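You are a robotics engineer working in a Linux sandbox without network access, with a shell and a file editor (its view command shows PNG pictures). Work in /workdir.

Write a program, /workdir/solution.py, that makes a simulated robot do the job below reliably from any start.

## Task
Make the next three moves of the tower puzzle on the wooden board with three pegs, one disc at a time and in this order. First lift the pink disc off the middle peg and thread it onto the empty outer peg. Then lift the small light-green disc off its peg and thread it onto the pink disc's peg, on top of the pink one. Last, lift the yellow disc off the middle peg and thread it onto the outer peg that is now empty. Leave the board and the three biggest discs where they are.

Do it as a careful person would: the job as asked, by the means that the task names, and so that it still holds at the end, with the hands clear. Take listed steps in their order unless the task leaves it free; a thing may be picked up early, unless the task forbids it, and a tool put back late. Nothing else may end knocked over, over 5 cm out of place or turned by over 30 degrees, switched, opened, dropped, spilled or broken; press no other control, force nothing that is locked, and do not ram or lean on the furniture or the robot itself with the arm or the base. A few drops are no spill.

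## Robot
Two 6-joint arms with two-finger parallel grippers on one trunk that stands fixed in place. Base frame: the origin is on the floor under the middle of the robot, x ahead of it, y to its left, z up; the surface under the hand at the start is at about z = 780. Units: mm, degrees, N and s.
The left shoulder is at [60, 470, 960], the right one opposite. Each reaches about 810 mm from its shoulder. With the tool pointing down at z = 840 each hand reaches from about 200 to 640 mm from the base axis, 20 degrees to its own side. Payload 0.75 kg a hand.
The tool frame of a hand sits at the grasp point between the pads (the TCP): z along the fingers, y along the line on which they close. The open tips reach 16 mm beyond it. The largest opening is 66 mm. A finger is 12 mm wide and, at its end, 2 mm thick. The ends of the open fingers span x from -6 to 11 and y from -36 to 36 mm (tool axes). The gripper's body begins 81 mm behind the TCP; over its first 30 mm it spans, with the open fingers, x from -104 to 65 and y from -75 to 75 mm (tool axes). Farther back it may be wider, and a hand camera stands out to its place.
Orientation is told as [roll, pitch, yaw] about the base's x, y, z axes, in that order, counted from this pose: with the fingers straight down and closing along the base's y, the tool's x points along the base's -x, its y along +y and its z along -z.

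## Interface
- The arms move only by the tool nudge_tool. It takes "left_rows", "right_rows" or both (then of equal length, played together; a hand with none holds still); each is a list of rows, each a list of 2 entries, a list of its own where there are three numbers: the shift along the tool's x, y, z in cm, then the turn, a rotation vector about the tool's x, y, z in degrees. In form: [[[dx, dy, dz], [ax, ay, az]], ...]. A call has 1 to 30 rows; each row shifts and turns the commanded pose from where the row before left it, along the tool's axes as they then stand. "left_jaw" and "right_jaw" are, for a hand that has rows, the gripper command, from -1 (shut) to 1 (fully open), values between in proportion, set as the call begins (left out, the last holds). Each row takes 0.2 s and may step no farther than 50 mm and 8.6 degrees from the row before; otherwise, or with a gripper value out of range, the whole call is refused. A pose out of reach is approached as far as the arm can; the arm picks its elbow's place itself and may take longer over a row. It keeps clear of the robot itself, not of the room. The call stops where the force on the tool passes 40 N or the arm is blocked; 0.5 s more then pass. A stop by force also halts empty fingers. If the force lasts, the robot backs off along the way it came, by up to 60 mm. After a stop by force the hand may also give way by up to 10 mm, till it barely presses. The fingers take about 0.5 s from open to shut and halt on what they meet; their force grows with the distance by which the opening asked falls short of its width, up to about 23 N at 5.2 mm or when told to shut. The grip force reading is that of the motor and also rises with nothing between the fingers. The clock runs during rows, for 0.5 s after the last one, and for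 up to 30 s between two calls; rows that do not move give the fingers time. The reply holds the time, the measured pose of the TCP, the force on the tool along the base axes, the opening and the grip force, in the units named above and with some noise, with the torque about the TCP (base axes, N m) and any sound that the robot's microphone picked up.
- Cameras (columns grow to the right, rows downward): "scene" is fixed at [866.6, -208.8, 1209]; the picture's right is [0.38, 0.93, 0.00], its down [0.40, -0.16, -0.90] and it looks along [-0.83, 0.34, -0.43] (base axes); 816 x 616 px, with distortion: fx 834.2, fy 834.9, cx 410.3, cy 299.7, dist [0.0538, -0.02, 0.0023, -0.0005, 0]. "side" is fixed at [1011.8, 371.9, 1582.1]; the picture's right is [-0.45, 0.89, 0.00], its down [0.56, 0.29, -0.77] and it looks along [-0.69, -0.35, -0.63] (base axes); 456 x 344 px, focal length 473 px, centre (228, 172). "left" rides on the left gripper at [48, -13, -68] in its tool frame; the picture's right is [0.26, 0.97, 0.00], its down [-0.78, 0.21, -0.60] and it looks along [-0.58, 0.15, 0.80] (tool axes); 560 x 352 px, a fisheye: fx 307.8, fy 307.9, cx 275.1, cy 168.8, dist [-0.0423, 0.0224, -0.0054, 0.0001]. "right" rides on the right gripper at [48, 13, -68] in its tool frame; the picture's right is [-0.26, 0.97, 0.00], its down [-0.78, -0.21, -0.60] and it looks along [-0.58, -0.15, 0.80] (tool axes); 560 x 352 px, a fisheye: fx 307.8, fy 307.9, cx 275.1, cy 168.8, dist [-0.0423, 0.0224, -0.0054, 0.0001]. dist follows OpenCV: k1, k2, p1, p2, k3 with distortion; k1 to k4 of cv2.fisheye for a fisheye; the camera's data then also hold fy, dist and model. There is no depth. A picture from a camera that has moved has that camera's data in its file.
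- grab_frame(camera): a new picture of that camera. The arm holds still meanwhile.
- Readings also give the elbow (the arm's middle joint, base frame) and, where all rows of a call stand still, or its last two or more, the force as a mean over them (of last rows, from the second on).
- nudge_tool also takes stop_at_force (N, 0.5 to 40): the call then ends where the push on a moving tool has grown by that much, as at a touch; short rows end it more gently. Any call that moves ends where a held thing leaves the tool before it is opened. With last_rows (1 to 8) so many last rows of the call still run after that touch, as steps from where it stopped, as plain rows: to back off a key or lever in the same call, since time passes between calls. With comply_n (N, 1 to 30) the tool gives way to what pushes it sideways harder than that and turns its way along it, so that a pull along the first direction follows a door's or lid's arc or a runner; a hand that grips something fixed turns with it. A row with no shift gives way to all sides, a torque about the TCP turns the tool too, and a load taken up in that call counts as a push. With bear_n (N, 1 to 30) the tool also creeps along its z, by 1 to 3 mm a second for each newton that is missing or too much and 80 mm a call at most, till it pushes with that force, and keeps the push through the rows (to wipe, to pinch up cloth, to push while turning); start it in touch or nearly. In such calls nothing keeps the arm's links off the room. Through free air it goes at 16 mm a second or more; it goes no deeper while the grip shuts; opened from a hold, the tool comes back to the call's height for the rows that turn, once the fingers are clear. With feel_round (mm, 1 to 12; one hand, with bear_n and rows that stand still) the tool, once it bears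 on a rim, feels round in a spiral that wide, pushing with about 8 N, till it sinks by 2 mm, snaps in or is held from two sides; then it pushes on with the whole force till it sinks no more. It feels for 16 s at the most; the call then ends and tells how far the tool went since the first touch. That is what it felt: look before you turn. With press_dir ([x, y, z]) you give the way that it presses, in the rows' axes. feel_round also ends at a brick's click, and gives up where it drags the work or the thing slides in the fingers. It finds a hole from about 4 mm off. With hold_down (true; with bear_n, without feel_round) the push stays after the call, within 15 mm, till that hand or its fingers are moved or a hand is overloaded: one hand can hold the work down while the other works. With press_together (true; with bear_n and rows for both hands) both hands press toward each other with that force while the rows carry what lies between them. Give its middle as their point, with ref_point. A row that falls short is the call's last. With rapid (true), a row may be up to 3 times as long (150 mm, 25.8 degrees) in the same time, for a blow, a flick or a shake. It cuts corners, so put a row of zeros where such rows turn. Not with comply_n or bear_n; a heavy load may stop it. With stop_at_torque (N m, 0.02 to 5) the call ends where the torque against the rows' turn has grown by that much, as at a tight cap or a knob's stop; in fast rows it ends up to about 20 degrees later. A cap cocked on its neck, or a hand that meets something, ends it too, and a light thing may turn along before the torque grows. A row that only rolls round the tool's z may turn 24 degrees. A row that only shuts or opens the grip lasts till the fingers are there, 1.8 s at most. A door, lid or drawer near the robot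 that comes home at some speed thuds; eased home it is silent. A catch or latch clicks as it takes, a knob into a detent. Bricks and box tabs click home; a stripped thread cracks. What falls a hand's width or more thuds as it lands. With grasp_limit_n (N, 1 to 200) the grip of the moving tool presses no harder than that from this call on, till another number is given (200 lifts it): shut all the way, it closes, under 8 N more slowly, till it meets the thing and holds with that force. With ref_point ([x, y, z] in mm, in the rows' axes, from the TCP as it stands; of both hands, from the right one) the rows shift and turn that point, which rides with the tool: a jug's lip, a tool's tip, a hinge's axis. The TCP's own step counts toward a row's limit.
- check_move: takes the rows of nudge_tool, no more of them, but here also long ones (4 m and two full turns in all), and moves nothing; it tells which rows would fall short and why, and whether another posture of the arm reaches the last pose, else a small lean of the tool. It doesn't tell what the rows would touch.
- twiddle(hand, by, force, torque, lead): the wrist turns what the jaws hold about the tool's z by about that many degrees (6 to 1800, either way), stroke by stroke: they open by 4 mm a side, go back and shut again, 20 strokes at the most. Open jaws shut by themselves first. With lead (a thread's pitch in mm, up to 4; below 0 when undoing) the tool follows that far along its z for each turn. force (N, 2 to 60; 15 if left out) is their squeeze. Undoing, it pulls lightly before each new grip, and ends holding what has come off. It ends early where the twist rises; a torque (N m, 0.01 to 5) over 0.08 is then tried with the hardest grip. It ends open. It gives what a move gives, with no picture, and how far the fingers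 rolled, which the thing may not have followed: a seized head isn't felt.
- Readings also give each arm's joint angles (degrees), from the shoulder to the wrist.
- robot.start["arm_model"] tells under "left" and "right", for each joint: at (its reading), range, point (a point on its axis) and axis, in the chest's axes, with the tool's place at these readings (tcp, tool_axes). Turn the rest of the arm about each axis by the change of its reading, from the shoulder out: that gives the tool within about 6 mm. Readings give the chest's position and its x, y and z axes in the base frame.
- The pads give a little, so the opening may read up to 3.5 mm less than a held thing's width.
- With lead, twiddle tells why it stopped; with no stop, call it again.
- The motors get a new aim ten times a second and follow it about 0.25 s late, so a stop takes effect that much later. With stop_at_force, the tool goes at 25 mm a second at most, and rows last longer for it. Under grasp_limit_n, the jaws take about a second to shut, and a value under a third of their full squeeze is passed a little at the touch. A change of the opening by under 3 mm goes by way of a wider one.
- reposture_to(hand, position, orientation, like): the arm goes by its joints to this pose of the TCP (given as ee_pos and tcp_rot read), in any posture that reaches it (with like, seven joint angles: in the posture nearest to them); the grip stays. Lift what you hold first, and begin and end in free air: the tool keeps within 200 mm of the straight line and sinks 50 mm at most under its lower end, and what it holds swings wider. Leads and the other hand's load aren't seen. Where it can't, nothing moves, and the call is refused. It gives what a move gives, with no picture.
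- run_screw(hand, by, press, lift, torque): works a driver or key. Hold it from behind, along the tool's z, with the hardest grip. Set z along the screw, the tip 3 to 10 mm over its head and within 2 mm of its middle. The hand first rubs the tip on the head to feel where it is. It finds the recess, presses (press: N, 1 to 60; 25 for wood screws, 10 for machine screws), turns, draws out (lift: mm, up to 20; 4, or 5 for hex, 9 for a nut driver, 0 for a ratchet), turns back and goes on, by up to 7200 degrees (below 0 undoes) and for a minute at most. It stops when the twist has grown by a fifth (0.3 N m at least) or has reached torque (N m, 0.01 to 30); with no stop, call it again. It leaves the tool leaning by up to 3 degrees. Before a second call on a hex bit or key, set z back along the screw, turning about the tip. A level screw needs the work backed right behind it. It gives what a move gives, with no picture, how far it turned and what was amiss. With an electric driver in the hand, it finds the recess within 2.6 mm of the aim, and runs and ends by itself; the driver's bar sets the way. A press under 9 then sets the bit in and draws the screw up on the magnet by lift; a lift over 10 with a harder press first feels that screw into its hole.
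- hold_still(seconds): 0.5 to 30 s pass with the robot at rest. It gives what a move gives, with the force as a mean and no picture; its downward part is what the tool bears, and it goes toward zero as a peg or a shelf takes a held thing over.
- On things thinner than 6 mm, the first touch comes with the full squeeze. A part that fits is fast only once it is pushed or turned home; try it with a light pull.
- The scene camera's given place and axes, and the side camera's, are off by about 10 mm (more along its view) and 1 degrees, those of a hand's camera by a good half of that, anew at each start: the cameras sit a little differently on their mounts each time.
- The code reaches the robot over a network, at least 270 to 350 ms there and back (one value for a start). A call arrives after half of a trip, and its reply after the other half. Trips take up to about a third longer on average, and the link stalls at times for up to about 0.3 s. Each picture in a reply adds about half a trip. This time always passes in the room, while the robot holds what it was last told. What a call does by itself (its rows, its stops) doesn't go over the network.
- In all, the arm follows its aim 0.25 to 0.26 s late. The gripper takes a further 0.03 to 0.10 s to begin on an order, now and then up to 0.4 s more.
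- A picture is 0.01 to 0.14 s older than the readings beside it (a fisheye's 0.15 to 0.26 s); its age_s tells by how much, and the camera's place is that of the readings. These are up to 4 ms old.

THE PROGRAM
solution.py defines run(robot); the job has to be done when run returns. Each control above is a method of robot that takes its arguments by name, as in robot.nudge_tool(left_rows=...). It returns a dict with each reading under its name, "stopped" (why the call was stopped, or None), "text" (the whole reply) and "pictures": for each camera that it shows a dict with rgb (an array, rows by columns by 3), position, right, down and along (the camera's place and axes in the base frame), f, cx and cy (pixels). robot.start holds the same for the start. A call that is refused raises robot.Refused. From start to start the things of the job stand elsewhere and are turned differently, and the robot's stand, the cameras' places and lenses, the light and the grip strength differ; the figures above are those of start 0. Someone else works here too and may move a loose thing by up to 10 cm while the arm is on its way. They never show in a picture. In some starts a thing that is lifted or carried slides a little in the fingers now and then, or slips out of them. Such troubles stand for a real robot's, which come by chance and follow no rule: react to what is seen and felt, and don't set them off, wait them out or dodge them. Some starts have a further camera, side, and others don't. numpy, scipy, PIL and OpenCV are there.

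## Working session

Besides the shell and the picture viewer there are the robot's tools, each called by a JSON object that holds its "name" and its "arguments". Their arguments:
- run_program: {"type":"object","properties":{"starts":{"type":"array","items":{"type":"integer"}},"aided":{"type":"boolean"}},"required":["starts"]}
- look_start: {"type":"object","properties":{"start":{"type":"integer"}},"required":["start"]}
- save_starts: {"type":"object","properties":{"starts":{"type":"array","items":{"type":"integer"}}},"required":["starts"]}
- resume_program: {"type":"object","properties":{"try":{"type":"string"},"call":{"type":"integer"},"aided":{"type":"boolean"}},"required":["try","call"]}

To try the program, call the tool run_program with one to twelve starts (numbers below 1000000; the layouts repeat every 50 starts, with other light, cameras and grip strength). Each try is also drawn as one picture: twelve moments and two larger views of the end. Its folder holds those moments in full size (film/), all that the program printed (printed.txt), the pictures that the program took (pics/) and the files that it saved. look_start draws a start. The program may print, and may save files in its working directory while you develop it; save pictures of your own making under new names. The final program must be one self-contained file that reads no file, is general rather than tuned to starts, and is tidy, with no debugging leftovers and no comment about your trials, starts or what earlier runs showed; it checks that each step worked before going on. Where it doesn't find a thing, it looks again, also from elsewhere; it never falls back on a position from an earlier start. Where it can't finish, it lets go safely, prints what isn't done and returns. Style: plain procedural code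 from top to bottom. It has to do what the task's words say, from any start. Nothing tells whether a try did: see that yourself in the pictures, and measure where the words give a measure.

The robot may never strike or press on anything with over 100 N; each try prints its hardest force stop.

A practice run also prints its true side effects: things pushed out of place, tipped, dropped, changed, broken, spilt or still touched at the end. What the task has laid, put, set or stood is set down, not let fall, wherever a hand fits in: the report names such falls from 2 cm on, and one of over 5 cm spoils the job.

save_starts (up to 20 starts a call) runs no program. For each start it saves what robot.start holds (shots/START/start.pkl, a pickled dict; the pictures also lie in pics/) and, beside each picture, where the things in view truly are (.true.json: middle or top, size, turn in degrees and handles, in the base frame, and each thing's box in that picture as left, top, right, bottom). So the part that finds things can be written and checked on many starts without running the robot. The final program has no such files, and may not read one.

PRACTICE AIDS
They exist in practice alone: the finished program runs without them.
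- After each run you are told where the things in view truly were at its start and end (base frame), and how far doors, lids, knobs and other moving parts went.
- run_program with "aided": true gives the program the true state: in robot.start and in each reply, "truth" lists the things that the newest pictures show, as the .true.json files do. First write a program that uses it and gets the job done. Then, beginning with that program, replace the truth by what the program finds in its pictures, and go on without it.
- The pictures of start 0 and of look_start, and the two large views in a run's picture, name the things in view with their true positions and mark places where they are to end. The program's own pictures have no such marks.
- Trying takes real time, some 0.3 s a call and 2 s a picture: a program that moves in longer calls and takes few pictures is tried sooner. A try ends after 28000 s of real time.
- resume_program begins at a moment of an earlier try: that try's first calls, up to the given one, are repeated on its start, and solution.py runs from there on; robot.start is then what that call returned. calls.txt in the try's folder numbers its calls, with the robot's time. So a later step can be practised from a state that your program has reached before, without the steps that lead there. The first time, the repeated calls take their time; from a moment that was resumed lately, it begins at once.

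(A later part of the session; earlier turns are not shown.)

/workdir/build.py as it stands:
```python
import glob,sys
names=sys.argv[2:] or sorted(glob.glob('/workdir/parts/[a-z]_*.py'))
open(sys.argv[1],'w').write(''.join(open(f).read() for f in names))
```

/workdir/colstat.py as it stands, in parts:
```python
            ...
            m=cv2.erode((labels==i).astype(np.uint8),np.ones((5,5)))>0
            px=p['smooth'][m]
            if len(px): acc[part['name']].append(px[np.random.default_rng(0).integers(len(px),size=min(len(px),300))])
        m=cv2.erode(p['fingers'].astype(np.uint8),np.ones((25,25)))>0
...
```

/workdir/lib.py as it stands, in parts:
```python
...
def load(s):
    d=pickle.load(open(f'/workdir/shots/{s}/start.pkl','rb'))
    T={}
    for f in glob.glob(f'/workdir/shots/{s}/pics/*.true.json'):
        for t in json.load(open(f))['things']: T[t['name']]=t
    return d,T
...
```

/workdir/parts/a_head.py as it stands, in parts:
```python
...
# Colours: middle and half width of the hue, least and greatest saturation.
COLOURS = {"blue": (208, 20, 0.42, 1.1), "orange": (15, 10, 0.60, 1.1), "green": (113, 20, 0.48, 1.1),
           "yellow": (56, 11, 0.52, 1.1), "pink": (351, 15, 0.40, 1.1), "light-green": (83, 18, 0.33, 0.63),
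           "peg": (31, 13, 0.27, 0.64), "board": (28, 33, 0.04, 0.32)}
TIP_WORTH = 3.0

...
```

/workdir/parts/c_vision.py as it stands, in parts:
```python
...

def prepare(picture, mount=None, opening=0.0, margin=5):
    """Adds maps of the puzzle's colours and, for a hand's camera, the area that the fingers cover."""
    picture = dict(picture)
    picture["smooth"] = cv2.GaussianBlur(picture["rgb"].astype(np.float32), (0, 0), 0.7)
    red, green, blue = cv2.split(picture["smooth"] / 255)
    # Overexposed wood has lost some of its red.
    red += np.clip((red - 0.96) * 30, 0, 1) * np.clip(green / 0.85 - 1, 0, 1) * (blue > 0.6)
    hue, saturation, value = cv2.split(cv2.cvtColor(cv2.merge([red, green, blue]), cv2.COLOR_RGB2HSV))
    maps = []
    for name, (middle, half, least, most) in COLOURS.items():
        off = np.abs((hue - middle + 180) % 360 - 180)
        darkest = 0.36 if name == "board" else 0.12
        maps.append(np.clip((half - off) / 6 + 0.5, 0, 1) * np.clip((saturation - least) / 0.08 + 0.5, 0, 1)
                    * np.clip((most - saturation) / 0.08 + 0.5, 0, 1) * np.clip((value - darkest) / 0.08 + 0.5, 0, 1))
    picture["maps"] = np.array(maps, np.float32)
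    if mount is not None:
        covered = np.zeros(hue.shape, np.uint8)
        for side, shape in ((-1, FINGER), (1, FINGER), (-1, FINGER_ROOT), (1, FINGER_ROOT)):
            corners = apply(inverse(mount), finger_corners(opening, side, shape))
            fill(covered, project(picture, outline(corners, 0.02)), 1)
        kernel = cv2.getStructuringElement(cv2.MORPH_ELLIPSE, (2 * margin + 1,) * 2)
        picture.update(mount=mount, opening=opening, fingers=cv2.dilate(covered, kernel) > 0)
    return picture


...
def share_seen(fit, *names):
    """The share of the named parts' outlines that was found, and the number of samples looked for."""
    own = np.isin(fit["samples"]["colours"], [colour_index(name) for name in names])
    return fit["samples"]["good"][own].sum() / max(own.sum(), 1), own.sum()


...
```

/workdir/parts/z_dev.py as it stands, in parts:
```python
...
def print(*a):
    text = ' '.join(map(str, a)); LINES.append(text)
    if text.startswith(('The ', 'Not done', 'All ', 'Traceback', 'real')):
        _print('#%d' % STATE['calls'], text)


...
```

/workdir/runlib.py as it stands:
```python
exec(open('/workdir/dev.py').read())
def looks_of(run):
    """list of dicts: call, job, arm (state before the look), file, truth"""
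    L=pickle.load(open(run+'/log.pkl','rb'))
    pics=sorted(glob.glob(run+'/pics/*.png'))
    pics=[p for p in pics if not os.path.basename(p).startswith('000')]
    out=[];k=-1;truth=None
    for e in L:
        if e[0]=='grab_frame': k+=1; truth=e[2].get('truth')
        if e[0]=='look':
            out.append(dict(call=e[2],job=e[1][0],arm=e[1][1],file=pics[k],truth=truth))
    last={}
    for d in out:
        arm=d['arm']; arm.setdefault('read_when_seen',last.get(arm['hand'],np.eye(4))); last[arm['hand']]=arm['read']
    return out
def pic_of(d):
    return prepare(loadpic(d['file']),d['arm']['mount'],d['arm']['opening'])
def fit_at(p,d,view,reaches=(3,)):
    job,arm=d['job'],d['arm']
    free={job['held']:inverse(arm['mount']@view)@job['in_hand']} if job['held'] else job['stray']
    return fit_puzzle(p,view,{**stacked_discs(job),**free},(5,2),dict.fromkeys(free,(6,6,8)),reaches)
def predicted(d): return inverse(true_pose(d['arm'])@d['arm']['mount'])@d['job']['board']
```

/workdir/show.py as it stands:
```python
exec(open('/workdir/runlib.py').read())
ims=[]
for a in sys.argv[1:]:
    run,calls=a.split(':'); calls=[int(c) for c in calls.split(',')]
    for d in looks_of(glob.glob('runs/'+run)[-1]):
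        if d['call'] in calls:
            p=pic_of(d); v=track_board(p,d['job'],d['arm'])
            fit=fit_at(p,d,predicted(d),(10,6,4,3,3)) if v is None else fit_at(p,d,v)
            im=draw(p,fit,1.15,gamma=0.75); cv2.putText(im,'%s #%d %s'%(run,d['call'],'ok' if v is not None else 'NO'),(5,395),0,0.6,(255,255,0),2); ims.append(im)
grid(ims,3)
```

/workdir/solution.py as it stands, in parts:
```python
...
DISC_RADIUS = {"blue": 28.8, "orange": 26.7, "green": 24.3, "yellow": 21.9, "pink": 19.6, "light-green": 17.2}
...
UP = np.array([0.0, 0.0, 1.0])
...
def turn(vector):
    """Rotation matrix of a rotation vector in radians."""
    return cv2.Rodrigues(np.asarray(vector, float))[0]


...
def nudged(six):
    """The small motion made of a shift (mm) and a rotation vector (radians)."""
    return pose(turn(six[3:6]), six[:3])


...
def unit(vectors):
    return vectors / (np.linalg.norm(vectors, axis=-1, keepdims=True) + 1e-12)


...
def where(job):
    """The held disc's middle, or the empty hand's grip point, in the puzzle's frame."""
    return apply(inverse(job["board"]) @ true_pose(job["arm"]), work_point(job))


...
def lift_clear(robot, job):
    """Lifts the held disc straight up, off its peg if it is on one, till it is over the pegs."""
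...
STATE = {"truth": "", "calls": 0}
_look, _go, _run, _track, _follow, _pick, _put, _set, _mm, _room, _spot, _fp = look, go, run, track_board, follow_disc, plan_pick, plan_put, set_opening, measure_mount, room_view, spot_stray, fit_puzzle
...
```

```bash
cd /workdir && cat > colstat3.py <<'E'
exec(open('/workdir/runlib.py').read())
R=pickle.load(open('refs008.pkl','rb'))+pickle.load(open('refs009.pkl','rb'))
import collections
G=collections.defaultdict(list)
for d in R: G[(d['file'].split('/')[1],d['arm']['hand'])].append(d)
def cast(px):
    px=px[(px.min(1)>15)&(px.max(1)<240)]
    return np.median(px/px[:,1:2],0)[[0,2]]
np.set_printoptions(precision=3)
for key,ds in G.items():
    a=[];b=[]
    for d in ds[::max(1,len(ds)//12)]:
        p=pic_of(d); a.append(cast(p['smooth'][p['fingers']])); b.append(cast(p['smooth'].reshape(-1,3)))
    a,b=np.array(a),np.array(b)
    print('%-13s'%key[0],key[1][0],'fing',a.mean(0),a.std(0),'all-fing',(b-a).mean(0),b.std(0))
E
python3 colstat3.py
```

```text
008_start14   l fing [1.011 0.952] [0.008 0.008] all-fing [-0.016 -0.013] [0.009 0.009]
008_start2    r fing [1.029 0.916] [0.026 0.024] all-fing [-0.024  0.015] [0.022 0.015]
008_start20   l fing [1.036 0.981] [0.019 0.017] all-fing [-0.023 -0.013] [0.02  0.015]
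008_start21   r fing [1.109 0.83 ] [0.021 0.018] all-fing [-0.036  0.008] [0.009 0.01 ]
008_start24   l fing [1.001 1.005] [0.001 0.001] all-fing [-0.02  -0.012] [0.007 0.002]
008_start3    l fing [0.973 0.983] [0.016 0.026] all-fing [-0.017 -0.01 ] [0.017 0.02 ]
008_start31   l fing [0.982 0.994] [0.015 0.011] all-fing [-0.014 -0.008] [0.016 0.013]
008_start34   r fing [1.047 0.966] [0.019 0.016] all-fing [-0.023 -0.006] [0.011 0.013]
008_start39   r fing [1.048 0.865] [0.016 0.017] all-fing [-0.02   0.006] [0.005 0.009]
008_start41   l fing [1.023 0.991] [0.016 0.014] all-fing [-0.021 -0.004] [0.013 0.013]
008_start5    l fing [0.99  1.005] [0.012 0.009] all-fing [-0.018 -0.016] [0.013 0.012]
008_start7    r fing [1.009 0.912] [0.033 0.022] all-fing [-0.021  0.007] [0.025 0.015]
009_start118  l fing [1.001 0.971] [0.02  0.016] all-fing [-0.022 -0.005] [0.014 0.012]
009_start161  l fing [1.04  0.952] [0.021 0.016] all-fing [-0.027 -0.005] [0.015 0.016]
009_start208  r fing [1.051 0.957] [0.01  0.009] all-fing [-0.021 -0.004] [0.006 0.014]
009_start24   l fing [1.012 0.994] [0.011 0.01 ] all-fing [-0.02  -0.006] [0.009 0.007]
009_start262  r fing [1.066 0.92 ] [0.03  0.026] all-fing [-0.03   0.015] [0.02  0.016]
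009_start29   l fing [1.054 0.906] [0.014 0.015] all-fing [-0.026  0.   ] [0.015 0.015]
009_start315  l fing [0.998 0.955] [0.026 0.019] all-fing [-0.027  0.013] [0.011 0.012]
009_start315  r fing [0.916 1.004] [0.006 0.024] all-fing [-0.006  0.006] [0.008 0.015]
009_start380  r fing [1.052 0.942] [0.011 0.012] all-fing [-0.018 -0.004] [0.004 0.009]
009_start436  r fing [1.096 0.9  ] [0.022 0.021] all-fing [-0.033  0.008] [0.006 0.013]
009_start499  l fing [0.987 0.963] [0.006 0.005] all-fing [-0.013 -0.008] [0.009 0.01 ]
009_start499  r fing [1.027 0.963] [0.009 0.013] all-fing [-0.015 -0.001] [0.009 0.009]
009_start53   l fing [1.057 0.913] [0.011 0.015] all-fing [-0.018 -0.015] [0.013 0.015]
009_start7    r fing [1.004 0.913] [0.03  0.023] all-fing [-0.025  0.006] [0.019 0.015]
```

```bash
cd /workdir && cp -r parts parts_v3 && python3 - <<'E'
s=open('parts/c_vision.py').read()
old=s[s.index('    picture = dict(picture)\n    picture["smooth"]'):s.index('    hue, saturation, value = cv2.split')]
new='''    picture = dict(picture)
    smooth = cv2.GaussianBlur(picture["rgb"].astype(np.float32), (0, 0), 0.7)
    picture["smooth"] = smooth / colour_cast(smooth)
    red, green, blue = cv2.split(picture["smooth"] / 255)
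    # Overexposed wood has lost some of its red.
    red += np.clip((smooth[..., 0] - 245) / 8, 0, 1) * np.clip(green / 0.86 - red, 0, 1) * (blue > 0.6)
'''
s=s.replace(old,new)
s=s.replace('''def prepare(picture, mount''','''def colour_cast(rgb):
    """The tint that the camera gives to the room, which is mostly grey."""
    pixels = rgb[::3, ::3].reshape(-1, 3)
    least, most = pixels.min(1), pixels.max(1)
    greys = np.vstack([pixels[(least > 15) & (most < 240) & (most < 1.6 * least)], np.ones((1, 3), np.float32)])
    return np.median(greys / greys[:, 1:2], 0)


def prepare(picture, mount''')
open('parts/c_vision.py','w').write(s)
s=open('colstat.py').read()
s=s.replace("px=p['smooth'][m]\n            if","px=p['smooth'][m]\n            if")
open('colstat.py','w').write(s)
E
python3 colstat.py; cat > colstat4.py <<'E'
import pickle,numpy as np,cv2
O=pickle.load(open('colstat.pkl','rb'))
def hsv(px): return cv2.cvtColor((px/255)[None].astype(np.float32),cv2.COLOR_RGB2HSV)[0]
C={"blue":208,"orange":15,"green":113,"yellow":56,"pink":351,"light-green":83,"peg":31,"board":28}
np.set_printoptions(precision=2,suppress=True,linewidth=200)
for n,m in C.items():
    H=[];S=[];V=[]
    for k,c in O.items():
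        h=hsv(c[n]); hh=(h[:,0]-m+180)%360-180+m
        H.append(np.percentile(hh,[5,50,95])); S.append(np.percentile(h[:,1],[5,50,95])); V.append(np.percentile(h[:,2],[5,50,95]))
    H,S,V=map(np.array,(H,S,V))
    print('%-11s'%n,'H',H[:,0].min().round(),np.median(H,0).round(),H[:,2].max().round(),' S',S[:,0].min().round(2),np.median(S,0),S[:,2].max().round(2),' V',V[:,0].min().round(2),np.median(V,0))
E
python3 colstat4.py; cat t3.py
```

```text
blue        H 203.0 [208. 210. 215.] 218.0  S 0.41 [0.45 0.71 0.8 ] 0.82  V 0.21 [0.31 0.65 0.9 ]
orange      H -1.0 [ 9. 16. 19.] 21.0  S 0.39 [0.48 0.78 0.87] 0.9  V 0.23 [0.36 0.73 0.96]
green       H 55.0 [ 93. 111. 116.] 118.0  S 0.34 [0.4  0.64 0.73] 0.82  V 0.18 [0.24 0.49 0.69]
yellow      H 34.0 [54. 57. 59.] 67.0  S 0.36 [0.57 0.79 0.87] 0.92  V 0.29 [0.44 0.8  0.98]
pink        H 343.0 [347. 350. 357.] 429.0  S 0.3 [0.43 0.62 0.67] 0.69  V 0.3 [0.46 0.76 0.96]
light-green H 41.0 [78. 87. 91.] 95.0  S 0.19 [0.33 0.45 0.49] 0.52  V 0.21 [0.37 0.66 0.89]
peg         H 25.0 [27. 31. 35.] 44.0  S 0.25 [0.33 0.39 0.46] 0.49  V 0.22 [0.34 0.68 0.9 ]
board       H -94.0 [ 9. 22. 31.] 152.0  S 0.01 [0.06 0.11 0.16] 0.19  V 0.29 [0.52 0.81 0.97]
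exec(open('/workdir/runlib.py').read())
for cam in ('scene','side'):
  bad=[];n=0;E=[];t=time.time()
  for s in range(50):
    d,T=load(s)
    if cam not in d['pictures']: continue
    n+=1; p=prepare(d['pictures'][cam]); v=find_puzzle(p,camera_pose(p),start_discs())
    if v is None: bad.append((s,'none')); continue
    e=six_of(inverse(true_board(T))@upright(camera_pose(p)@v)); e=np.r_[e[:2],np.degrees(e[5])]
    if abs(e[2])>10 or np.abs(e[:2]).max()>60: bad.append((s,e.round()))
    else: E.append(e)
  print(cam,n,bad,np.std(E,0),np.abs(E).max(0),(time.time()-t)/n)
```

```bash
cd /workdir && cat > evalcol.py <<'E'
exec(open('/workdir/runlib.py').read())
if len(sys.argv)>1:
    exec(compile(''.join(open(f).read() for f in sorted(glob.glob(sys.argv[1]+'/[a-y]_*.py'))),'p','exec'))
R=pickle.load(open('refs008.pkl','rb'))+pickle.load(open('refs009.pkl','rb'))
import collections
G=collections.defaultdict(list)
for d in R: G[(d['file'].split('/')[1],d['arm']['hand'])].append(d)
tab=[]
for key,ds in G.items():
    acc=np.zeros((len(COLOURS),2))
    for d in ds[::max(1,len(ds)//20)]:
        p=pic_of(d); f=fit_at(p,d,d['ref'],(4,3,3))
        for i,n in enumerate(COLOURS):
            s,c=share_seen(f,n); acc[i]+=(s*c,c)
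    tab.append(acc[:,0]/acc[:,1])
tab=np.array(tab); print(list(COLOURS)); print('mean',tab.mean(0)); print('min ',tab.min(0)); print([list(G)[i] for i in tab.argmin(0)])
E
python3 evalcol.py parts_v3 & python3 - <<'E'
s=open('/workdir/parts/a_head.py').read()
a=s.index('COLOURS = {'); b=s.index('TIP_WORTH')
s=s[:a]+'''COLOURS = {"blue": (210, 20, 0.42, 1.1), "orange": (15, 10, 0.58, 1.1), "green": (112, 20, 0.48, 1.1),
           "yellow": (57, 11, 0.52, 1.1), "pink": (351, 15, 0.38, 1.1), "light-green": (86, 18, 0.30, 0.61),
           "peg": (31, 13, 0.24, 0.60), "board": (20, 35, 0.04, 0.25)}
'''+s[b:]
open('/workdir/parts/a_head.py','w').write(s)
E
cd /workdir; python3 evalcol.py > dbg/e2.txt; wait; cat dbg/e2.txt
```

```text
['blue', 'orange', 'green', 'yellow', 'pink', 'light-green', 'peg', 'board']
mean [0.91 0.96 0.92 0.98 0.98 0.97 0.98 0.93]
min  [0.81 0.88 0.85 0.92 0.93 0.69 0.9  0.38]
[('008_start21', 'right'), ('009_start315', 'left'), ('009_start29', 'left'), ('009_start24', 'left'), ('009_start315', 'right'), ('009_start315', 'right'), ('009_start315', 'right'), ('009_start315', 'right')]
['blue', 'orange', 'green', 'yellow', 'pink', 'light-green', 'peg', 'board']
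mean [0.94 0.97 0.92 0.98 0.98 0.97 0.99 0.95]
min  [0.83 0.93 0.87 0.91 0.95 0.73 0.98 0.72]
[('009_start53', 'left'), ('009_start436', 'right'), ('009_start29', 'left'), ('009_start24', 'left'), ('009_start315', 'left'), ('009_start315', 'right'), ('008_start3', 'left'), ('008_start14', 'left')]
```

```bash
cd /workdir && (python3 t3.py > dbg/t3.txt &) ; python3 mkref.py runs/009_start315 runs/008_start14 runs/009_start24 runs/008_start21 | cut -c1-150; sleep 45; cat dbg/t3.txt; python3 show.py 009_start315:131,192,186 008_start14:4,30,59,92,125 009_start24:4 
```

```text
009_start315 4 [-74.6  -3.6 185.4] [16.5  0.2  3.6] 0.0s p1.00 tips 4/4 D1.00
009_start315 59 [-75.3   7.8 180.3] [15.8 12.2  3.2] 0.6s p0.98 tips 8/8 D1.00
009_start315 125 [-79.7   5.9 180.2] [14.8 12.7  1.6] 0.6s p0.96 tips 8/8 D1.00
009_start315 131 [-92.   17.6 180.2] [-1.6 18.7  3.2] 0.7s p0.98 tips 8/8 D1.00
009_start315 133 [-92.2  17.9 180.6] [14.4 19.8  3.5] 0.7s p1.00 tips 8/8 D1.00
009_start315 136 [-212.7   -3.7  181.8] [14.1 19.2  4.1] 0.6s p0.99 tips 9/9 D1.00
009_start315 199 [-82.5  -7.7 183.7] [10.3 -5.5  3.2] 0.0s p0.96 tips 8/8 D1.00
008_start14 5 [-75.8  -9.9 182.4] [13.1 -8.1  3.5] 0.6s p1.00 tips 5/5 D1.00
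008_start14 24 [  0.8   0.3 103.2] [0.6 0.5 1. ] 0.0s p0.96 tips 6/10 D1.00
008_start14 52 [-78.9   7.9 183. ] [16.  12.1  3. ] 0.0s p0.97 tips 8/8 D1.00
008_start14 121 [-81.6   7.9 179. ] [ 9.5 10.6  0.3] 0.0s p0.96 tips 8/8 D1.00
009_start24 31 [ -1.5   0.6 103.1] [-0.4 -0.6 -0.2] 0.0s p0.99 tips 6/9 D0.96
008_start21 5 [-79.8 -11.6 180. ] [11.6 -8.4 -0.2] 0.0s p1.00 tips 8/8 D1.00
008_start21 170 [-99.1  -6.9 174.7] [-7.6 -3.6 -4.1] 0.6s p0.93 tips 9/9 D1.00
288
scene 50 [] [10.26 11.    0.74] [25.06 24.27  2.31] 1.0146488332748413
side 50 [(9, 'none'), (13, 'none'), (15, array([-75.,  92., 175.])), (32, 'none'), (35, 'none'), (48, 'none')] [9.89 8.59 1.69] [36.25 32.18  6.65] 0.6034287929534912
```

View /workdir/dbg/z.png

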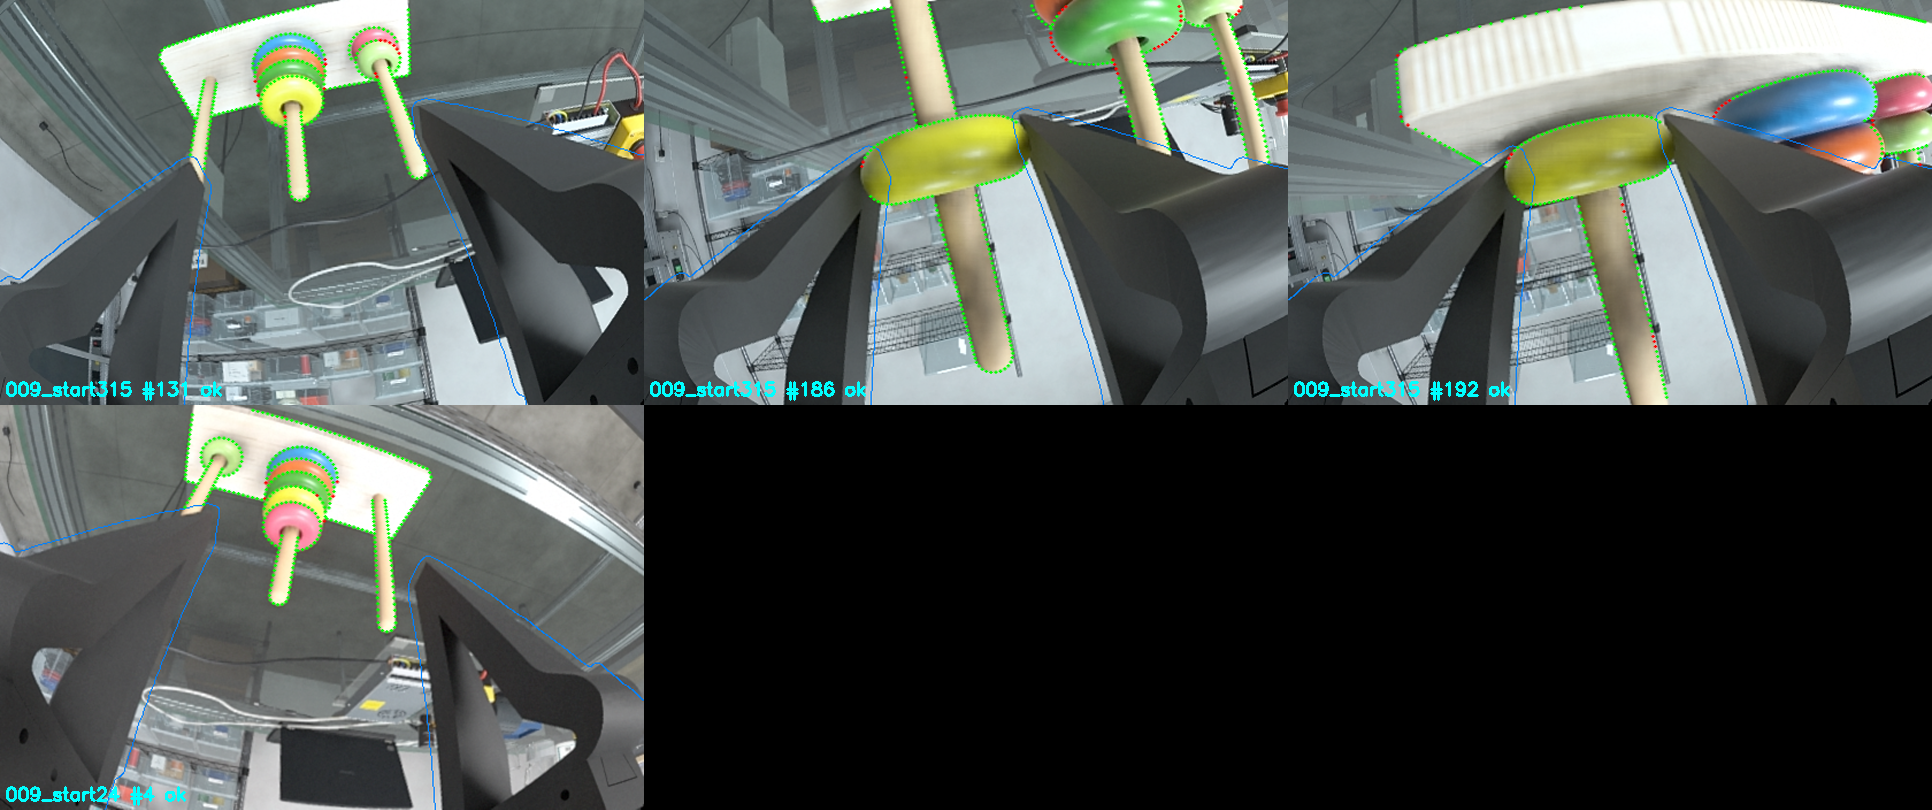

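```bash
cd /workdir && cat lib.py | head -20; python3 - <<'E'
exec(open('/workdir/dev.py').read())
tab={}
for s in range(50):
    d,T=load(s); b=T['wooden peg board']
    tab[s]=[round(x) for x in list(d['left_ee_pos'])+list(d['right_ee_pos'])]
    print(s,b['centre'][:2],b['yaw'],end=' | ')
print(tab[0],tab[1]); json.dump(tab,open('starttab.json','w'))
E
```

```text
import pickle, json, glob, numpy as np, cv2
def load(s):
    d=pickle.load(open(f'/workdir/shots/{s}/start.pkl','rb'))
    T={}
    for f in glob.glob(f'/workdir/shots/{s}/pics/*.true.json'):
        for t in json.load(open(f))['things']: T[t['name']]=t
    return d,T
def camR(p):
    R=np.array([p['right'],p['down'],p['along']],float).T
    u,_,v=np.linalg.svd(R); return u@v
def projc(p,X):
    X=np.asarray(X,float); fy=p.get('fy',p['f']); k=p.get('dist',[0]*5)
    if p.get('model')=='fisheye':
        r=np.hypot(X[...,0],X[...,1])+1e-9; t=np.arctan2(r,X[...,2]); t2=t*t
        s=t*(1+t2*(k[0]+t2*(k[1]+t2*(k[2]+t2*k[3]))))/r
        x,y=X[...,0]*s,X[...,1]*s
    else:
        a,b=X[...,0]/X[...,2],X[...,1]/X[...,2]; r2=a*a+b*b
        g=1+r2*(k[0]+r2*(k[1]+r2*k[4]))
        x=a*g+2*k[2]*a*b+k[3]*(r2+2*a*a); y=b*g+k[2]*(r2+2*b*b)+2*k[3]*a*b
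0 [421.0, 12.0] -92.0 | 1 [379.0, 25.0] -92.0 | 2 [471.0, -115.0] -92.0 | 3 [258.0, 75.0] -92.0 | 4 [421.0, -33.0] -92.0 | 5 [350.0, 75.0] -92.0 | 6 [421.0, -78.0] -92.0 | 7 [421.0, -40.0] -92.0 | 8 [421.0, -96.0] -92.0 | 9 [421.0, -103.0] -92.0 | 10 [289.0, 25.0] -92.0 | 11 [421.0, 75.0] -92.0 | 12 [421.0, -60.0] -92.0 | 13 [471.0, -22.0] -92.0 | 14 [309.0, 75.0] -92.0 | 15 [421.0, 4.0] -92.0 | 16 [373.0, -25.0] -92.0 | 17 [421.0, 35.0] -92.0 | 18 [421.0, 39.0] -92.0 | 19 [340.0, 75.0] -92.0 | 20 [291.0, 25.0] -92.0 | 21 [421.0, -131.0] -92.0 | 22 [355.0, 75.0] -92.0 | 23 [421.0, 35.0] -92.0 | 24 [353.0, 25.0] -92.0 | 25 [421.0, -25.0] -92.0 | 26 [421.0, 13.0] -92.0 | 27 [421.0, -153.0] -92.0 | 28 [421.0, 10.0] -92.0 | 29 [388.0, 25.0] -92.0 | 30 [471.0, -186.0] -92.0 | 31 [381.0, 75.0] -92.0 | 32 [373.0, 25.0] -92.0 | 33 [471.0, -114.0] -92.0 | 34 [421.0, -178.0] -92.0 | 35 [421.0, 32.0] -92.0 | 36 [421.0, -179.0] -92.0 | 37 [381.0, 25.0] -92.0 | 38 [338.0, 25.0] -92.0 | 39 [471.0, -130.0] -92.0 | 40 [421.0, -17.0] -92.0 | 41 [471.0, 55.0] -92.0 | 42 [421.0, 74.0] -92.0 | 43 [394.0, 75.0] -92.0 | 44 [421.0, -58.0] -92.0 | 45 [369.0, 25.0] -92.0 | 46 [421.0, -81.0] -92.0 | 47 [381.0, 25.0] -92.0 | 48 [421.0, -24.0] -92.0 | 49 [421.0, -24.0] -92.0 | [321, 151, 1028, 337, -109, 1034] [406, 234, 1009, 329, -131, 1029]
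```

```bash
cd /workdir && ls parts starttab.json && grep -n "colour_cast" parts/c_vision.py && grep -n "peg\": (" parts/a_head.py && python3 -c "
import json,numpy as np
t=np.array(list(json.load(open('starttab.json')).values()));d=np.abs(t[:,None]-t[None]).sum(-1)+1000*np.eye(50);print(d.min())"
```

```text
starttab.json

parts:
a_head.py
b_geom.py
c_vision.py
d_arm.py
e_job.py
z_dev.py
160:def colour_cast(rgb):
172:    picture["smooth"] = smooth / colour_cast(smooth)
35:           "peg": (31, 13, 0.24, 0.60), "board": (20, 35, 0.04, 0.25)}
26.0
```

```bash
cd /workdir && cat > mkfault.py <<'E'
# practice only: writes parts/z_fault.py, which injects faults at chosen starts
import json,sys
F=eval(sys.argv[1]); tab=json.load(open('starttab.json'))
open('parts/z_fault.py','w').write('''

FAULT_TABLE = %r
FAULTS = []
_go2, _run2, _thread2 = go, run, thread


def drop_now(robot, job):
    name = job["held"]
    print("The FAULT drop", name, where(job))
    _set(robot, job["arm"], 2 * DISC_RADIUS[name] + 8)
    _set(robot, job["arm"], 2 * DISC_RADIUS[name] - 15)


def go(robot, job, point, step=8.0, tries=1):
    for f in list(FAULTS):
        kind, disc, phase = f[:3]
        now = where(job)
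        if kind == "shift" and step == 30 and STATE.get("disc_now") == disc and (phase == "held") == bool(job["held"]):
            FAULTS.remove(f); print("The FAULT shift", f)
            job["board"] = job["board"] @ nudged(np.r_[f[3], f[4], 0, 0, 0, np.radians(f[5])])
        if job["held"] != disc or kind not in ("drop", "tilt"):
            continue
        if phase == "cross" and step == 30:
            FAULTS.remove(f)
            _go2(robot, job, now + (point - now) * f[3] + [f[4], f[5], 0], step)
            drop_now(robot, job)
            return "a held thing left the tool"
        if (phase == "lift" and point[2] > now[2] + 8 and now[2] > f[3]) or (phase == "down" and point[2] < now[2] - 8 and now[2] < f[3]):
            FAULTS.remove(f)
            if kind == "drop":
                drop_now(robot, job)
                return "a held thing left the tool"
            print("The FAULT tilt", f, now)
            job["rotation"] = turn(np.radians(f[4]) * unit(np.cross(job["rotation"][:, 1], UP))) @ job["rotation"]
    return _go2(robot, job, point, step, tries)


def thread(robot, job, target):
    for f in list(FAULTS):
        if f[0] == "aside" and f[1] == job["held"]:
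            FAULTS.remove(f)
            return lift_clear(robot, job) or "FAULT pretended trouble"
    return _thread2(robot, job, target)


_try2 = try_move
def try_move(robot, job, name, target):
    STATE["disc_now"] = name
    return _try2(robot, job, name, target)


def run(robot):
    here = np.r_[robot.start["left_ee_pos"], robot.start["right_ee_pos"]]
    for key, faults in FAULT_TABLE:
        if np.abs(here - key).sum() < 12:
            FAULTS.extend(faults)
    _run2(robot)
''' % [(tab[str(s)],f) for s,f in F.items()])
E
python3 mkfault.py "{0:[('drop','pink','cross',0.5,0,0)], 7:[('drop','light-green','cross',0.35,0,0)], 5:[('drop','yellow','cross',0.6,0,0)], 14:[('drop','pink','lift',90),('drop','light-green','down',110),('tilt','yellow','lift',70,12)], 21:[('aside','pink','')]*4+[('tilt','light-green','down',100,-12)], 29:[('shift','pink','free',50,60,10),('shift','light-green','held',-60,-40,0),('shift','yellow','free',0,68,0)]}" && python3 build.py solution.py && python3 -c "import solution"
```

```text
(no output)
```

{"name": "run_program", "arguments": {"starts": [0,7,5,14,21,29], "aided": true}}

```text
start 0: the program ran to its end; ended at 107 s after 66 calls; force stops 0; side effects: disc pink is still touched; picture: runs/010_start0/film.png
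truly, at the start (base frame, mm): pink disc middle [421.0, 12.0, 861.0], turned -22.0 degrees; left peg top [424.0, 80.0, 792.0], turned -92.0 degrees; small green disc middle [418.0, -56.0, 800.0], turned -90.0 degrees; yellow disc middle [422.0, 11.0, 846.0], turned -39.0 degrees; right peg top [418.0, -56.0, 792.0], turned -92.0 degrees; large green disc middle [421.0, 12.0, 831.0], turned -56.0 degrees; orange disc middle [422.0, 12.0, 815.0], turned -73.0 degrees; blue disc middle [421.0, 11.0, 800.0], turned -90.0 degrees; wooden peg board middle [421.0, 12.0, 852.0], turned -92.0 degrees; terminal cover middle [553.0, 317.0, 816.0], turned to -0.0 degrees (shut 0.0, open 85.0); mains cord middle [673.0, -21.0, 783.0]; power unit middle [623.0, 364.0, 818.0], turned -90.0 degrees
truly, at the end (base frame, mm): pink disc middle [129.0, -3.0, 148.0], turned -53.0 degrees; left peg top [424.0, 80.0, 792.0], turned -92.0 degrees; small green disc middle [418.0, -56.0, 800.0], turned -90.0 degrees; yellow disc middle [422.0, 11.0, 846.0], turned -39.0 degrees; right peg top [418.0, -56.0, 792.0], turned -92.0 degrees; red stop button middle [581.0, 423.0, 869.0], slid to 0.0 (shut 0.0, open 4.0); terminal cover middle [553.0, 317.0, 816.0], turned to -0.0 degrees (shut 0.0, open 85.0); power unit middle [623.0, 364.0, 818.0], turned -90.0 degrees; black capacitor middle [685.0, 408.0, 863.0], turned -90.0 degrees; servo plug middle [660.0, 531.0, 821.0], turned -8.0 degrees; servo drive middle [667.0, 581.0, 819.0], turned -98.0 degrees
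truly, parts that move: terminal cover turns from 0 (shut) to 85 (open) degrees: -0 at the start, -0 to -0 on the way, -0 at the end; red stop button slides from 0 (shut) to 4 (open) mm: 0 at the start, 0 to 0 on the way, 0 at the end
#34 The FAULT drop pink [ -0.9  34.9 159.7]
#36 The pink disc: it slipped out of the fingers.
#64 Not done: pink, light-green, yellow. The pink disc: it is nowhere to be seen.
#66 real time 126

start 7: the program ran to its end; ended at 224 s after 149 calls; force stops 0; side effects: disc lime was dropped, not set down; picture: runs/010_start7/film.png
truly, at the start (base frame, mm): pink disc middle [421.0, -40.0, 861.0], turned -22.0 degrees; left peg top [424.0, 28.0, 792.0], turned -92.0 degrees; small green disc middle [418.0, -108.0, 800.0], turned -90.0 degrees; yellow disc middle [422.0, -40.0, 846.0], turned -39.0 degrees; right peg top [418.0, -108.0, 792.0], turned -92.0 degrees; large green disc middle [421.0, -40.0, 831.0], turned -56.0 degrees; orange disc middle [421.0, -40.0, 815.0], turned -73.0 degrees; blue disc middle [421.0, -41.0, 800.0], turned -90.0 degrees; wooden peg board middle [421.0, -40.0, 852.0], turned -92.0 degrees; terminal cover middle [553.0, 167.0, 816.0], turned to -0.0 degrees (shut 0.0, open 85.0); red stop button middle [580.0, 273.0, 869.0], slid to 0.0 (shut 0.0, open 4.0); power unit middle [623.0, 214.0, 818.0], turned -90.0 degrees; mains cord middle [673.0, -171.0, 783.0]; black capacitor middle [685.0, 258.0, 863.0], turned -90.0 degrees; small grey parts bag middle [642.0, 361.0, 786.0]
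truly, at the end (base frame, mm): pink disc middle [424.0, 28.0, 800.0], turned -31.0 degrees; left peg top [424.0, 27.0, 792.0], turned -92.0 degrees; small green disc middle [441.0, -115.0, 800.0], turned 158.0 degrees; yellow disc middle [423.0, -41.0, 846.0], turned -38.0 degrees; right peg top [420.0, -109.0, 792.0], turned -92.0 degrees; red stop button middle [580.0, 273.0, 869.0], slid to 0.0 (shut 0.0, open 4.0); servo plug middle [660.0, 382.0, 821.0], turned -8.0 degrees; servo drive middle [667.0, 431.0, 819.0], turned -98.0 degrees; terminal cover middle [553.0, 167.0, 816.0], turned to -0.0 degrees (shut 0.0, open 85.0); small grey parts bag middle [642.0, 361.0, 786.0]; black capacitor middle [685.0, 258.0, 863.0], turned -90.0 degrees
truly, parts that move: terminal cover turns from 0 (shut) to 85 (open) degrees: -0 at the start, -0 to -0 on the way, -0 at the end; red stop button slides from 0 (shut) to 4 (open) mm: 0 at the start, 0 to 0 on the way, 0 at the end
#88 The FAULT drop light-green [ -0.9 -20.1 155.9]
#90 The light-green disc: it slipped out of the fingers.
#101 The light-green disc: the camera has lost sight of it.
#107 The light-green disc: neither arm can get at it.
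#113 The light-green disc: neither arm can get at it.
#119 The light-green disc: neither arm can get at it.
#129 The light-green disc: the camera has lost sight of it.
#135 The light-green disc: neither arm can get at it.
#141 The light-green disc: neither arm can get at it.
#147 Not done: light-green, yellow. The light-green disc: neither arm can get at it.
#149 real time 238

start 5: the program ran to its end; ended at 261 s after 186 calls; force stops 0; side effects: disc yellow was dropped, not set down; picture: runs/010_start5/film.png
truly, at the start (base frame, mm): pink disc middle [350.0, 75.0, 861.0], turned -22.0 degrees; left peg top [353.0, 143.0, 792.0], turned -92.0 degrees; small green disc middle [347.0, 7.0, 800.0], turned -90.0 degrees; yellow disc middle [351.0, 75.0, 846.0], turned -39.0 degrees; right peg top [347.0, 7.0, 792.0], turned -92.0 degrees; large green disc middle [350.0, 75.0, 831.0], turned -56.0 degrees; orange disc middle [350.0, 75.0, 815.0], turned -73.0 degrees; blue disc middle [350.0, 74.0, 800.0], turned -90.0 degrees; wooden peg board middle [350.0, 75.0, 852.0], turned -92.0 degrees; terminal cover middle [553.0, 317.0, 816.0], turned to -0.0 degrees (shut 0.0, open 85.0); mains cord middle [673.0, -21.0, 783.0]; power unit middle [623.0, 364.0, 818.0], turned -90.0 degrees; black capacitor middle [685.0, 408.0, 863.0], turned -90.0 degrees
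truly, at the end (base frame, mm): pink disc middle [354.0, 141.0, 800.0], turned -41.0 degrees; left peg top [353.0, 141.0, 792.0], turned -92.0 degrees; small green disc middle [352.0, 140.0, 815.0], turned -116.0 degrees; yellow disc middle [377.0, 28.0, 800.0], turned -42.0 degrees; right peg top [348.0, 4.0, 792.0], turned -92.0 degrees; terminal cover middle [553.0, 317.0, 816.0], turned to -0.0 degrees (shut 0.0, open 85.0); power unit middle [623.0, 364.0, 818.0], turned -90.0 degrees; black capacitor middle [685.0, 408.0, 863.0], turned -90.0 degrees; large green disc middle [351.0, 74.0, 831.0], turned -55.0 degrees; orange disc middle [351.0, 73.0, 815.0], turned -72.0 degrees; blue disc middle [351.0, 72.0, 800.0], turned -90.0 degrees; wooden peg board middle [351.0, 72.0, 852.0], turned -92.0 degrees
truly, parts that move: terminal cover turns from 0 (shut) to 85 (open) degrees: -0 at the start, -0 to -0 on the way, -0 at the end; red stop button slides from 0 (shut) to 4 (open) mm: 0 at the start, 0 to 0 on the way, 0 at the end
#134 The FAULT drop yellow [  0.2 -41.1 157.1]
#136 The yellow disc: it slipped out of the fingers.
#142 The yellow disc: neither arm can get at it.
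#148 The yellow disc: neither arm can get at it.
#154 The yellow disc: neither arm can get at it.
#160 The yellow disc: neither arm can get at it.
#166 The yellow disc: neither arm can get at it.
#172 The yellow disc: neither arm can get at it.
#178 The yellow disc: neither arm can get at it.
#184 Not done: yellow. The yellow disc: neither arm can get at it.
#186 real time 271

start 14: the program ran to its end; ended at 141 s after 87 calls; force stops 0; side effects: disc pink on the floor; disc pink was dropped, not set down; picture: runs/010_start14/film.png
truly, at the start (base frame, mm): pink disc middle [309.0, 75.0, 861.0], turned -22.0 degrees; left peg top [312.0, 143.0, 792.0], turned -92.0 degrees; small green disc middle [306.0, 7.0, 800.0], turned -90.0 degrees; yellow disc middle [310.0, 74.0, 846.0], turned -39.0 degrees; right peg top [306.0, 7.0, 792.0], turned -92.0 degrees; large green disc middle [309.0, 75.0, 831.0], turned -56.0 degrees; orange disc middle [310.0, 75.0, 815.0], turned -73.0 degrees; blue disc middle [309.0, 74.0, 800.0], turned -90.0 degrees; wooden peg board middle [309.0, 75.0, 852.0], turned -92.0 degrees; terminal cover middle [553.0, 317.0, 816.0], turned to -0.0 degrees (shut 0.0, open 85.0); mains cord middle [673.0, -21.0, 783.0]; red stop button middle [581.0, 423.0, 869.0], slid to 0.0 (shut 0.0, open 4.0)
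truly, at the end (base frame, mm): pink disc middle [1134.0, 1009.0, 8.0], turned 19.0 degrees; left peg top [312.0, 142.0, 792.0], turned -92.0 degrees; small green disc middle [306.0, 5.0, 800.0], turned -90.0 degrees; yellow disc middle [309.0, 73.0, 846.0], turned -39.0 degrees; right peg top [306.0, 5.0, 792.0], turned -92.0 degrees; red stop button middle [581.0, 423.0, 869.0], slid to 0.0 (shut 0.0, open 4.0); terminal cover middle [553.0, 317.0, 816.0], turned to -0.0 degrees (shut 0.0, open 85.0); power unit middle [623.0, 364.0, 818.0], turned -90.0 degrees; black capacitor middle [685.0, 408.0, 863.0], turned -90.0 degrees; large green disc middle [308.0, 73.0, 831.0], turned -56.0 degrees; orange disc middle [309.0, 74.0, 815.0], turned -73.0 degrees; blue disc middle [308.0, 73.0, 800.0], turned -90.0 degrees; wooden peg board middle [309.0, 73.0, 852.0], turned -92.0 degrees; servo drive middle [667.0, 581.0, 819.0], turned -98.0 degrees
truly, parts that move: terminal cover turns from 0 (shut) to 85 (open) degrees: -0 at the start, -0 to -0 on the way, -0 at the end; red stop button slides from 0 (shut) to 4 (open) mm: 0 at the start, 0 to 0 on the way, 0 at the end
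#26 The FAULT drop pink [ -0.3   1.8 104.4]
#28 The pink disc: it slipped out of the fingers.
#53 The pink disc: it has turned in the fingers.
#57 The pink disc: it slipped out of the fingers.
#85 Not done: pink, light-green, yellow. The pink disc: it is nowhere to be seen.
#87 real time 146

start 21: the program ran to its end; ended at 195 s after 136 calls; force stops 0; side effects: none; picture: runs/010_start21/film.png
truly, at the start (base frame, mm): pink disc middle [421.0, -131.0, 861.0], turned -22.0 degrees; left peg top [424.0, -63.0, 792.0], turned -92.0 degrees; small green disc middle [418.0, -199.0, 800.0], turned -90.0 degrees; yellow disc middle [421.0, -132.0, 846.0], turned -39.0 degrees; right peg top [418.0, -199.0, 792.0], turned -92.0 degrees; large green disc middle [421.0, -131.0, 831.0], turned -56.0 degrees; orange disc middle [421.0, -131.0, 815.0], turned -73.0 degrees; blue disc middle [421.0, -132.0, 800.0], turned -90.0 degrees; wooden peg board middle [421.0, -131.0, 852.0], turned -92.0 degrees; terminal cover middle [553.0, 217.0, 816.0], turned to -0.0 degrees (shut 0.0, open 85.0); mains cord middle [673.0, -121.0, 783.0]; red stop button middle [580.0, 323.0, 869.0], slid to 0.0 (shut 0.0, open 4.0); power unit middle [623.0, 264.0, 818.0], turned -90.0 degrees
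truly, at the end (base frame, mm): pink disc middle [335.0, -188.0, 788.0], turned -22.0 degrees; left peg top [424.0, -63.0, 792.0], turned -92.0 degrees; small green disc middle [418.0, -199.0, 800.0], turned -90.0 degrees; yellow disc middle [421.0, -132.0, 846.0], turned -39.0 degrees; right peg top [418.0, -199.0, 792.0], turned -92.0 degrees; red stop button middle [580.0, 323.0, 869.0], slid to 0.0 (shut 0.0, open 4.0); large green disc middle [421.0, -132.0, 831.0], turned -56.0 degrees; orange disc middle [421.0, -131.0, 815.0], turned -73.0 degrees; terminal cover middle [553.0, 217.0, 816.0], turned to -0.0 degrees (shut 0.0, open 85.0); blue disc middle [421.0, -132.0, 800.0], turned -90.0 degrees; wooden peg board middle [421.0, -131.0, 852.0], turned -92.0 degrees; small grey parts bag middle [642.0, 411.0, 786.0]; servo drive middle [667.0, 481.0, 819.0], turned -98.0 degrees; black capacitor middle [685.0, 308.0, 863.0], turned -90.0 degrees; power unit middle [623.0, 264.0, 818.0], turned -90.0 degrees
truly, parts that move: terminal cover turns from 0 (shut) to 85 (open) degrees: -0 at the start, -0 to -0 on the way, -0 at the end; red stop button slides from 0 (shut) to 4 (open) mm: 0 at the start, 0 to 0 on the way, 0 at the end
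#30 The pink disc: FAULT pretended trouble.
#32 The pink disc: FAULT pretended trouble.
#33 The pink disc: FAULT pretended trouble.
#34 The pink disc: FAULT pretended trouble.
#56 The pink disc: the camera has lost sight of it.
#68 The pink disc: the camera has lost sight of it.
#80 The pink disc: the camera has lost sight of it.
#92 The pink disc: the camera has lost sight of it.
#104 The pink disc: the camera has lost sight of it.
#116 The pink disc: the camera has lost sight of it.
#127 The pink disc: the camera has lost sight of it.
#134 Not done: pink, light-green, yellow. The pink disc: the camera has lost sight of it.
#136 real time 206

start 29: the program ran to its end; ended at 304 s after 210 calls; force stops 0; side effects: none; picture: runs/010_start29/film.png
truly, at the start (base frame, mm): pink disc middle [388.0, 25.0, 861.0], turned -22.0 degrees; left peg top [391.0, 93.0, 792.0], turned -92.0 degrees; small green disc middle [385.0, -43.0, 800.0], turned -90.0 degrees; yellow disc middle [389.0, 24.0, 846.0], turned -39.0 degrees; right peg top [385.0, -43.0, 792.0], turned -92.0 degrees; large green disc middle [388.0, 25.0, 831.0], turned -56.0 degrees; orange disc middle [389.0, 25.0, 815.0], turned -73.0 degrees; blue disc middle [388.0, 24.0, 800.0], turned -90.0 degrees; wooden peg board middle [388.0, 25.0, 852.0], turned -92.0 degrees; terminal cover middle [553.0, 267.0, 816.0], turned to -0.0 degrees (shut 0.0, open 85.0); red stop button middle [580.0, 373.0, 869.0], slid to 0.0 (shut 0.0, open 4.0); mains cord middle [673.0, -71.0, 783.0]; power unit middle [623.0, 314.0, 818.0], turned -90.0 degrees; black capacitor middle [685.0, 358.0, 863.0], turned -90.0 degrees
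truly, at the end (base frame, mm): pink disc middle [391.0, 91.0, 800.0], turned -43.0 degrees; left peg top [390.0, 91.0, 792.0], turned -93.0 degrees; small green disc middle [390.0, 92.0, 815.0], turned -106.0 degrees; yellow disc middle [384.0, -44.0, 800.0], turned -40.0 degrees; right peg top [383.0, -45.0, 792.0], turned -93.0 degrees; red stop button middle [580.0, 373.0, 869.0], slid to 0.0 (shut 0.0, open 4.0); terminal cover middle [553.0, 267.0, 816.0], turned to -0.0 degrees (shut 0.0, open 85.0); black capacitor middle [685.0, 358.0, 863.0], turned -90.0 degrees; power unit middle [623.0, 314.0, 818.0], turned -90.0 degrees; servo drive middle [667.0, 531.0, 819.0], turned -98.0 degrees
truly, parts that move: terminal cover turns from 0 (shut) to 85 (open) degrees: -0 at the start, -0 to -0 on the way, -0 at the end; red stop button slides from 0 (shut) to 4 (open) mm: 0 at the start, 0 to 0 on the way, 0 at the end
#8 The FAULT shift ('shift', 'pink', 'free', 50, 60, 10)
#12 The pink disc: the camera has lost sight of it.
#106 The FAULT shift ('shift', 'light-green', 'held', -60, -40, 0)
#110 The light-green disc: the camera has lost sight of it.
#119 The light-green disc: the camera has lost sight of it.
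#148 The FAULT shift ('shift', 'yellow', 'free', 0, 68, 0)
#151 The yellow disc: the camera has lost sight of it.
#208 All three moves are made.
#210 real time 352
```

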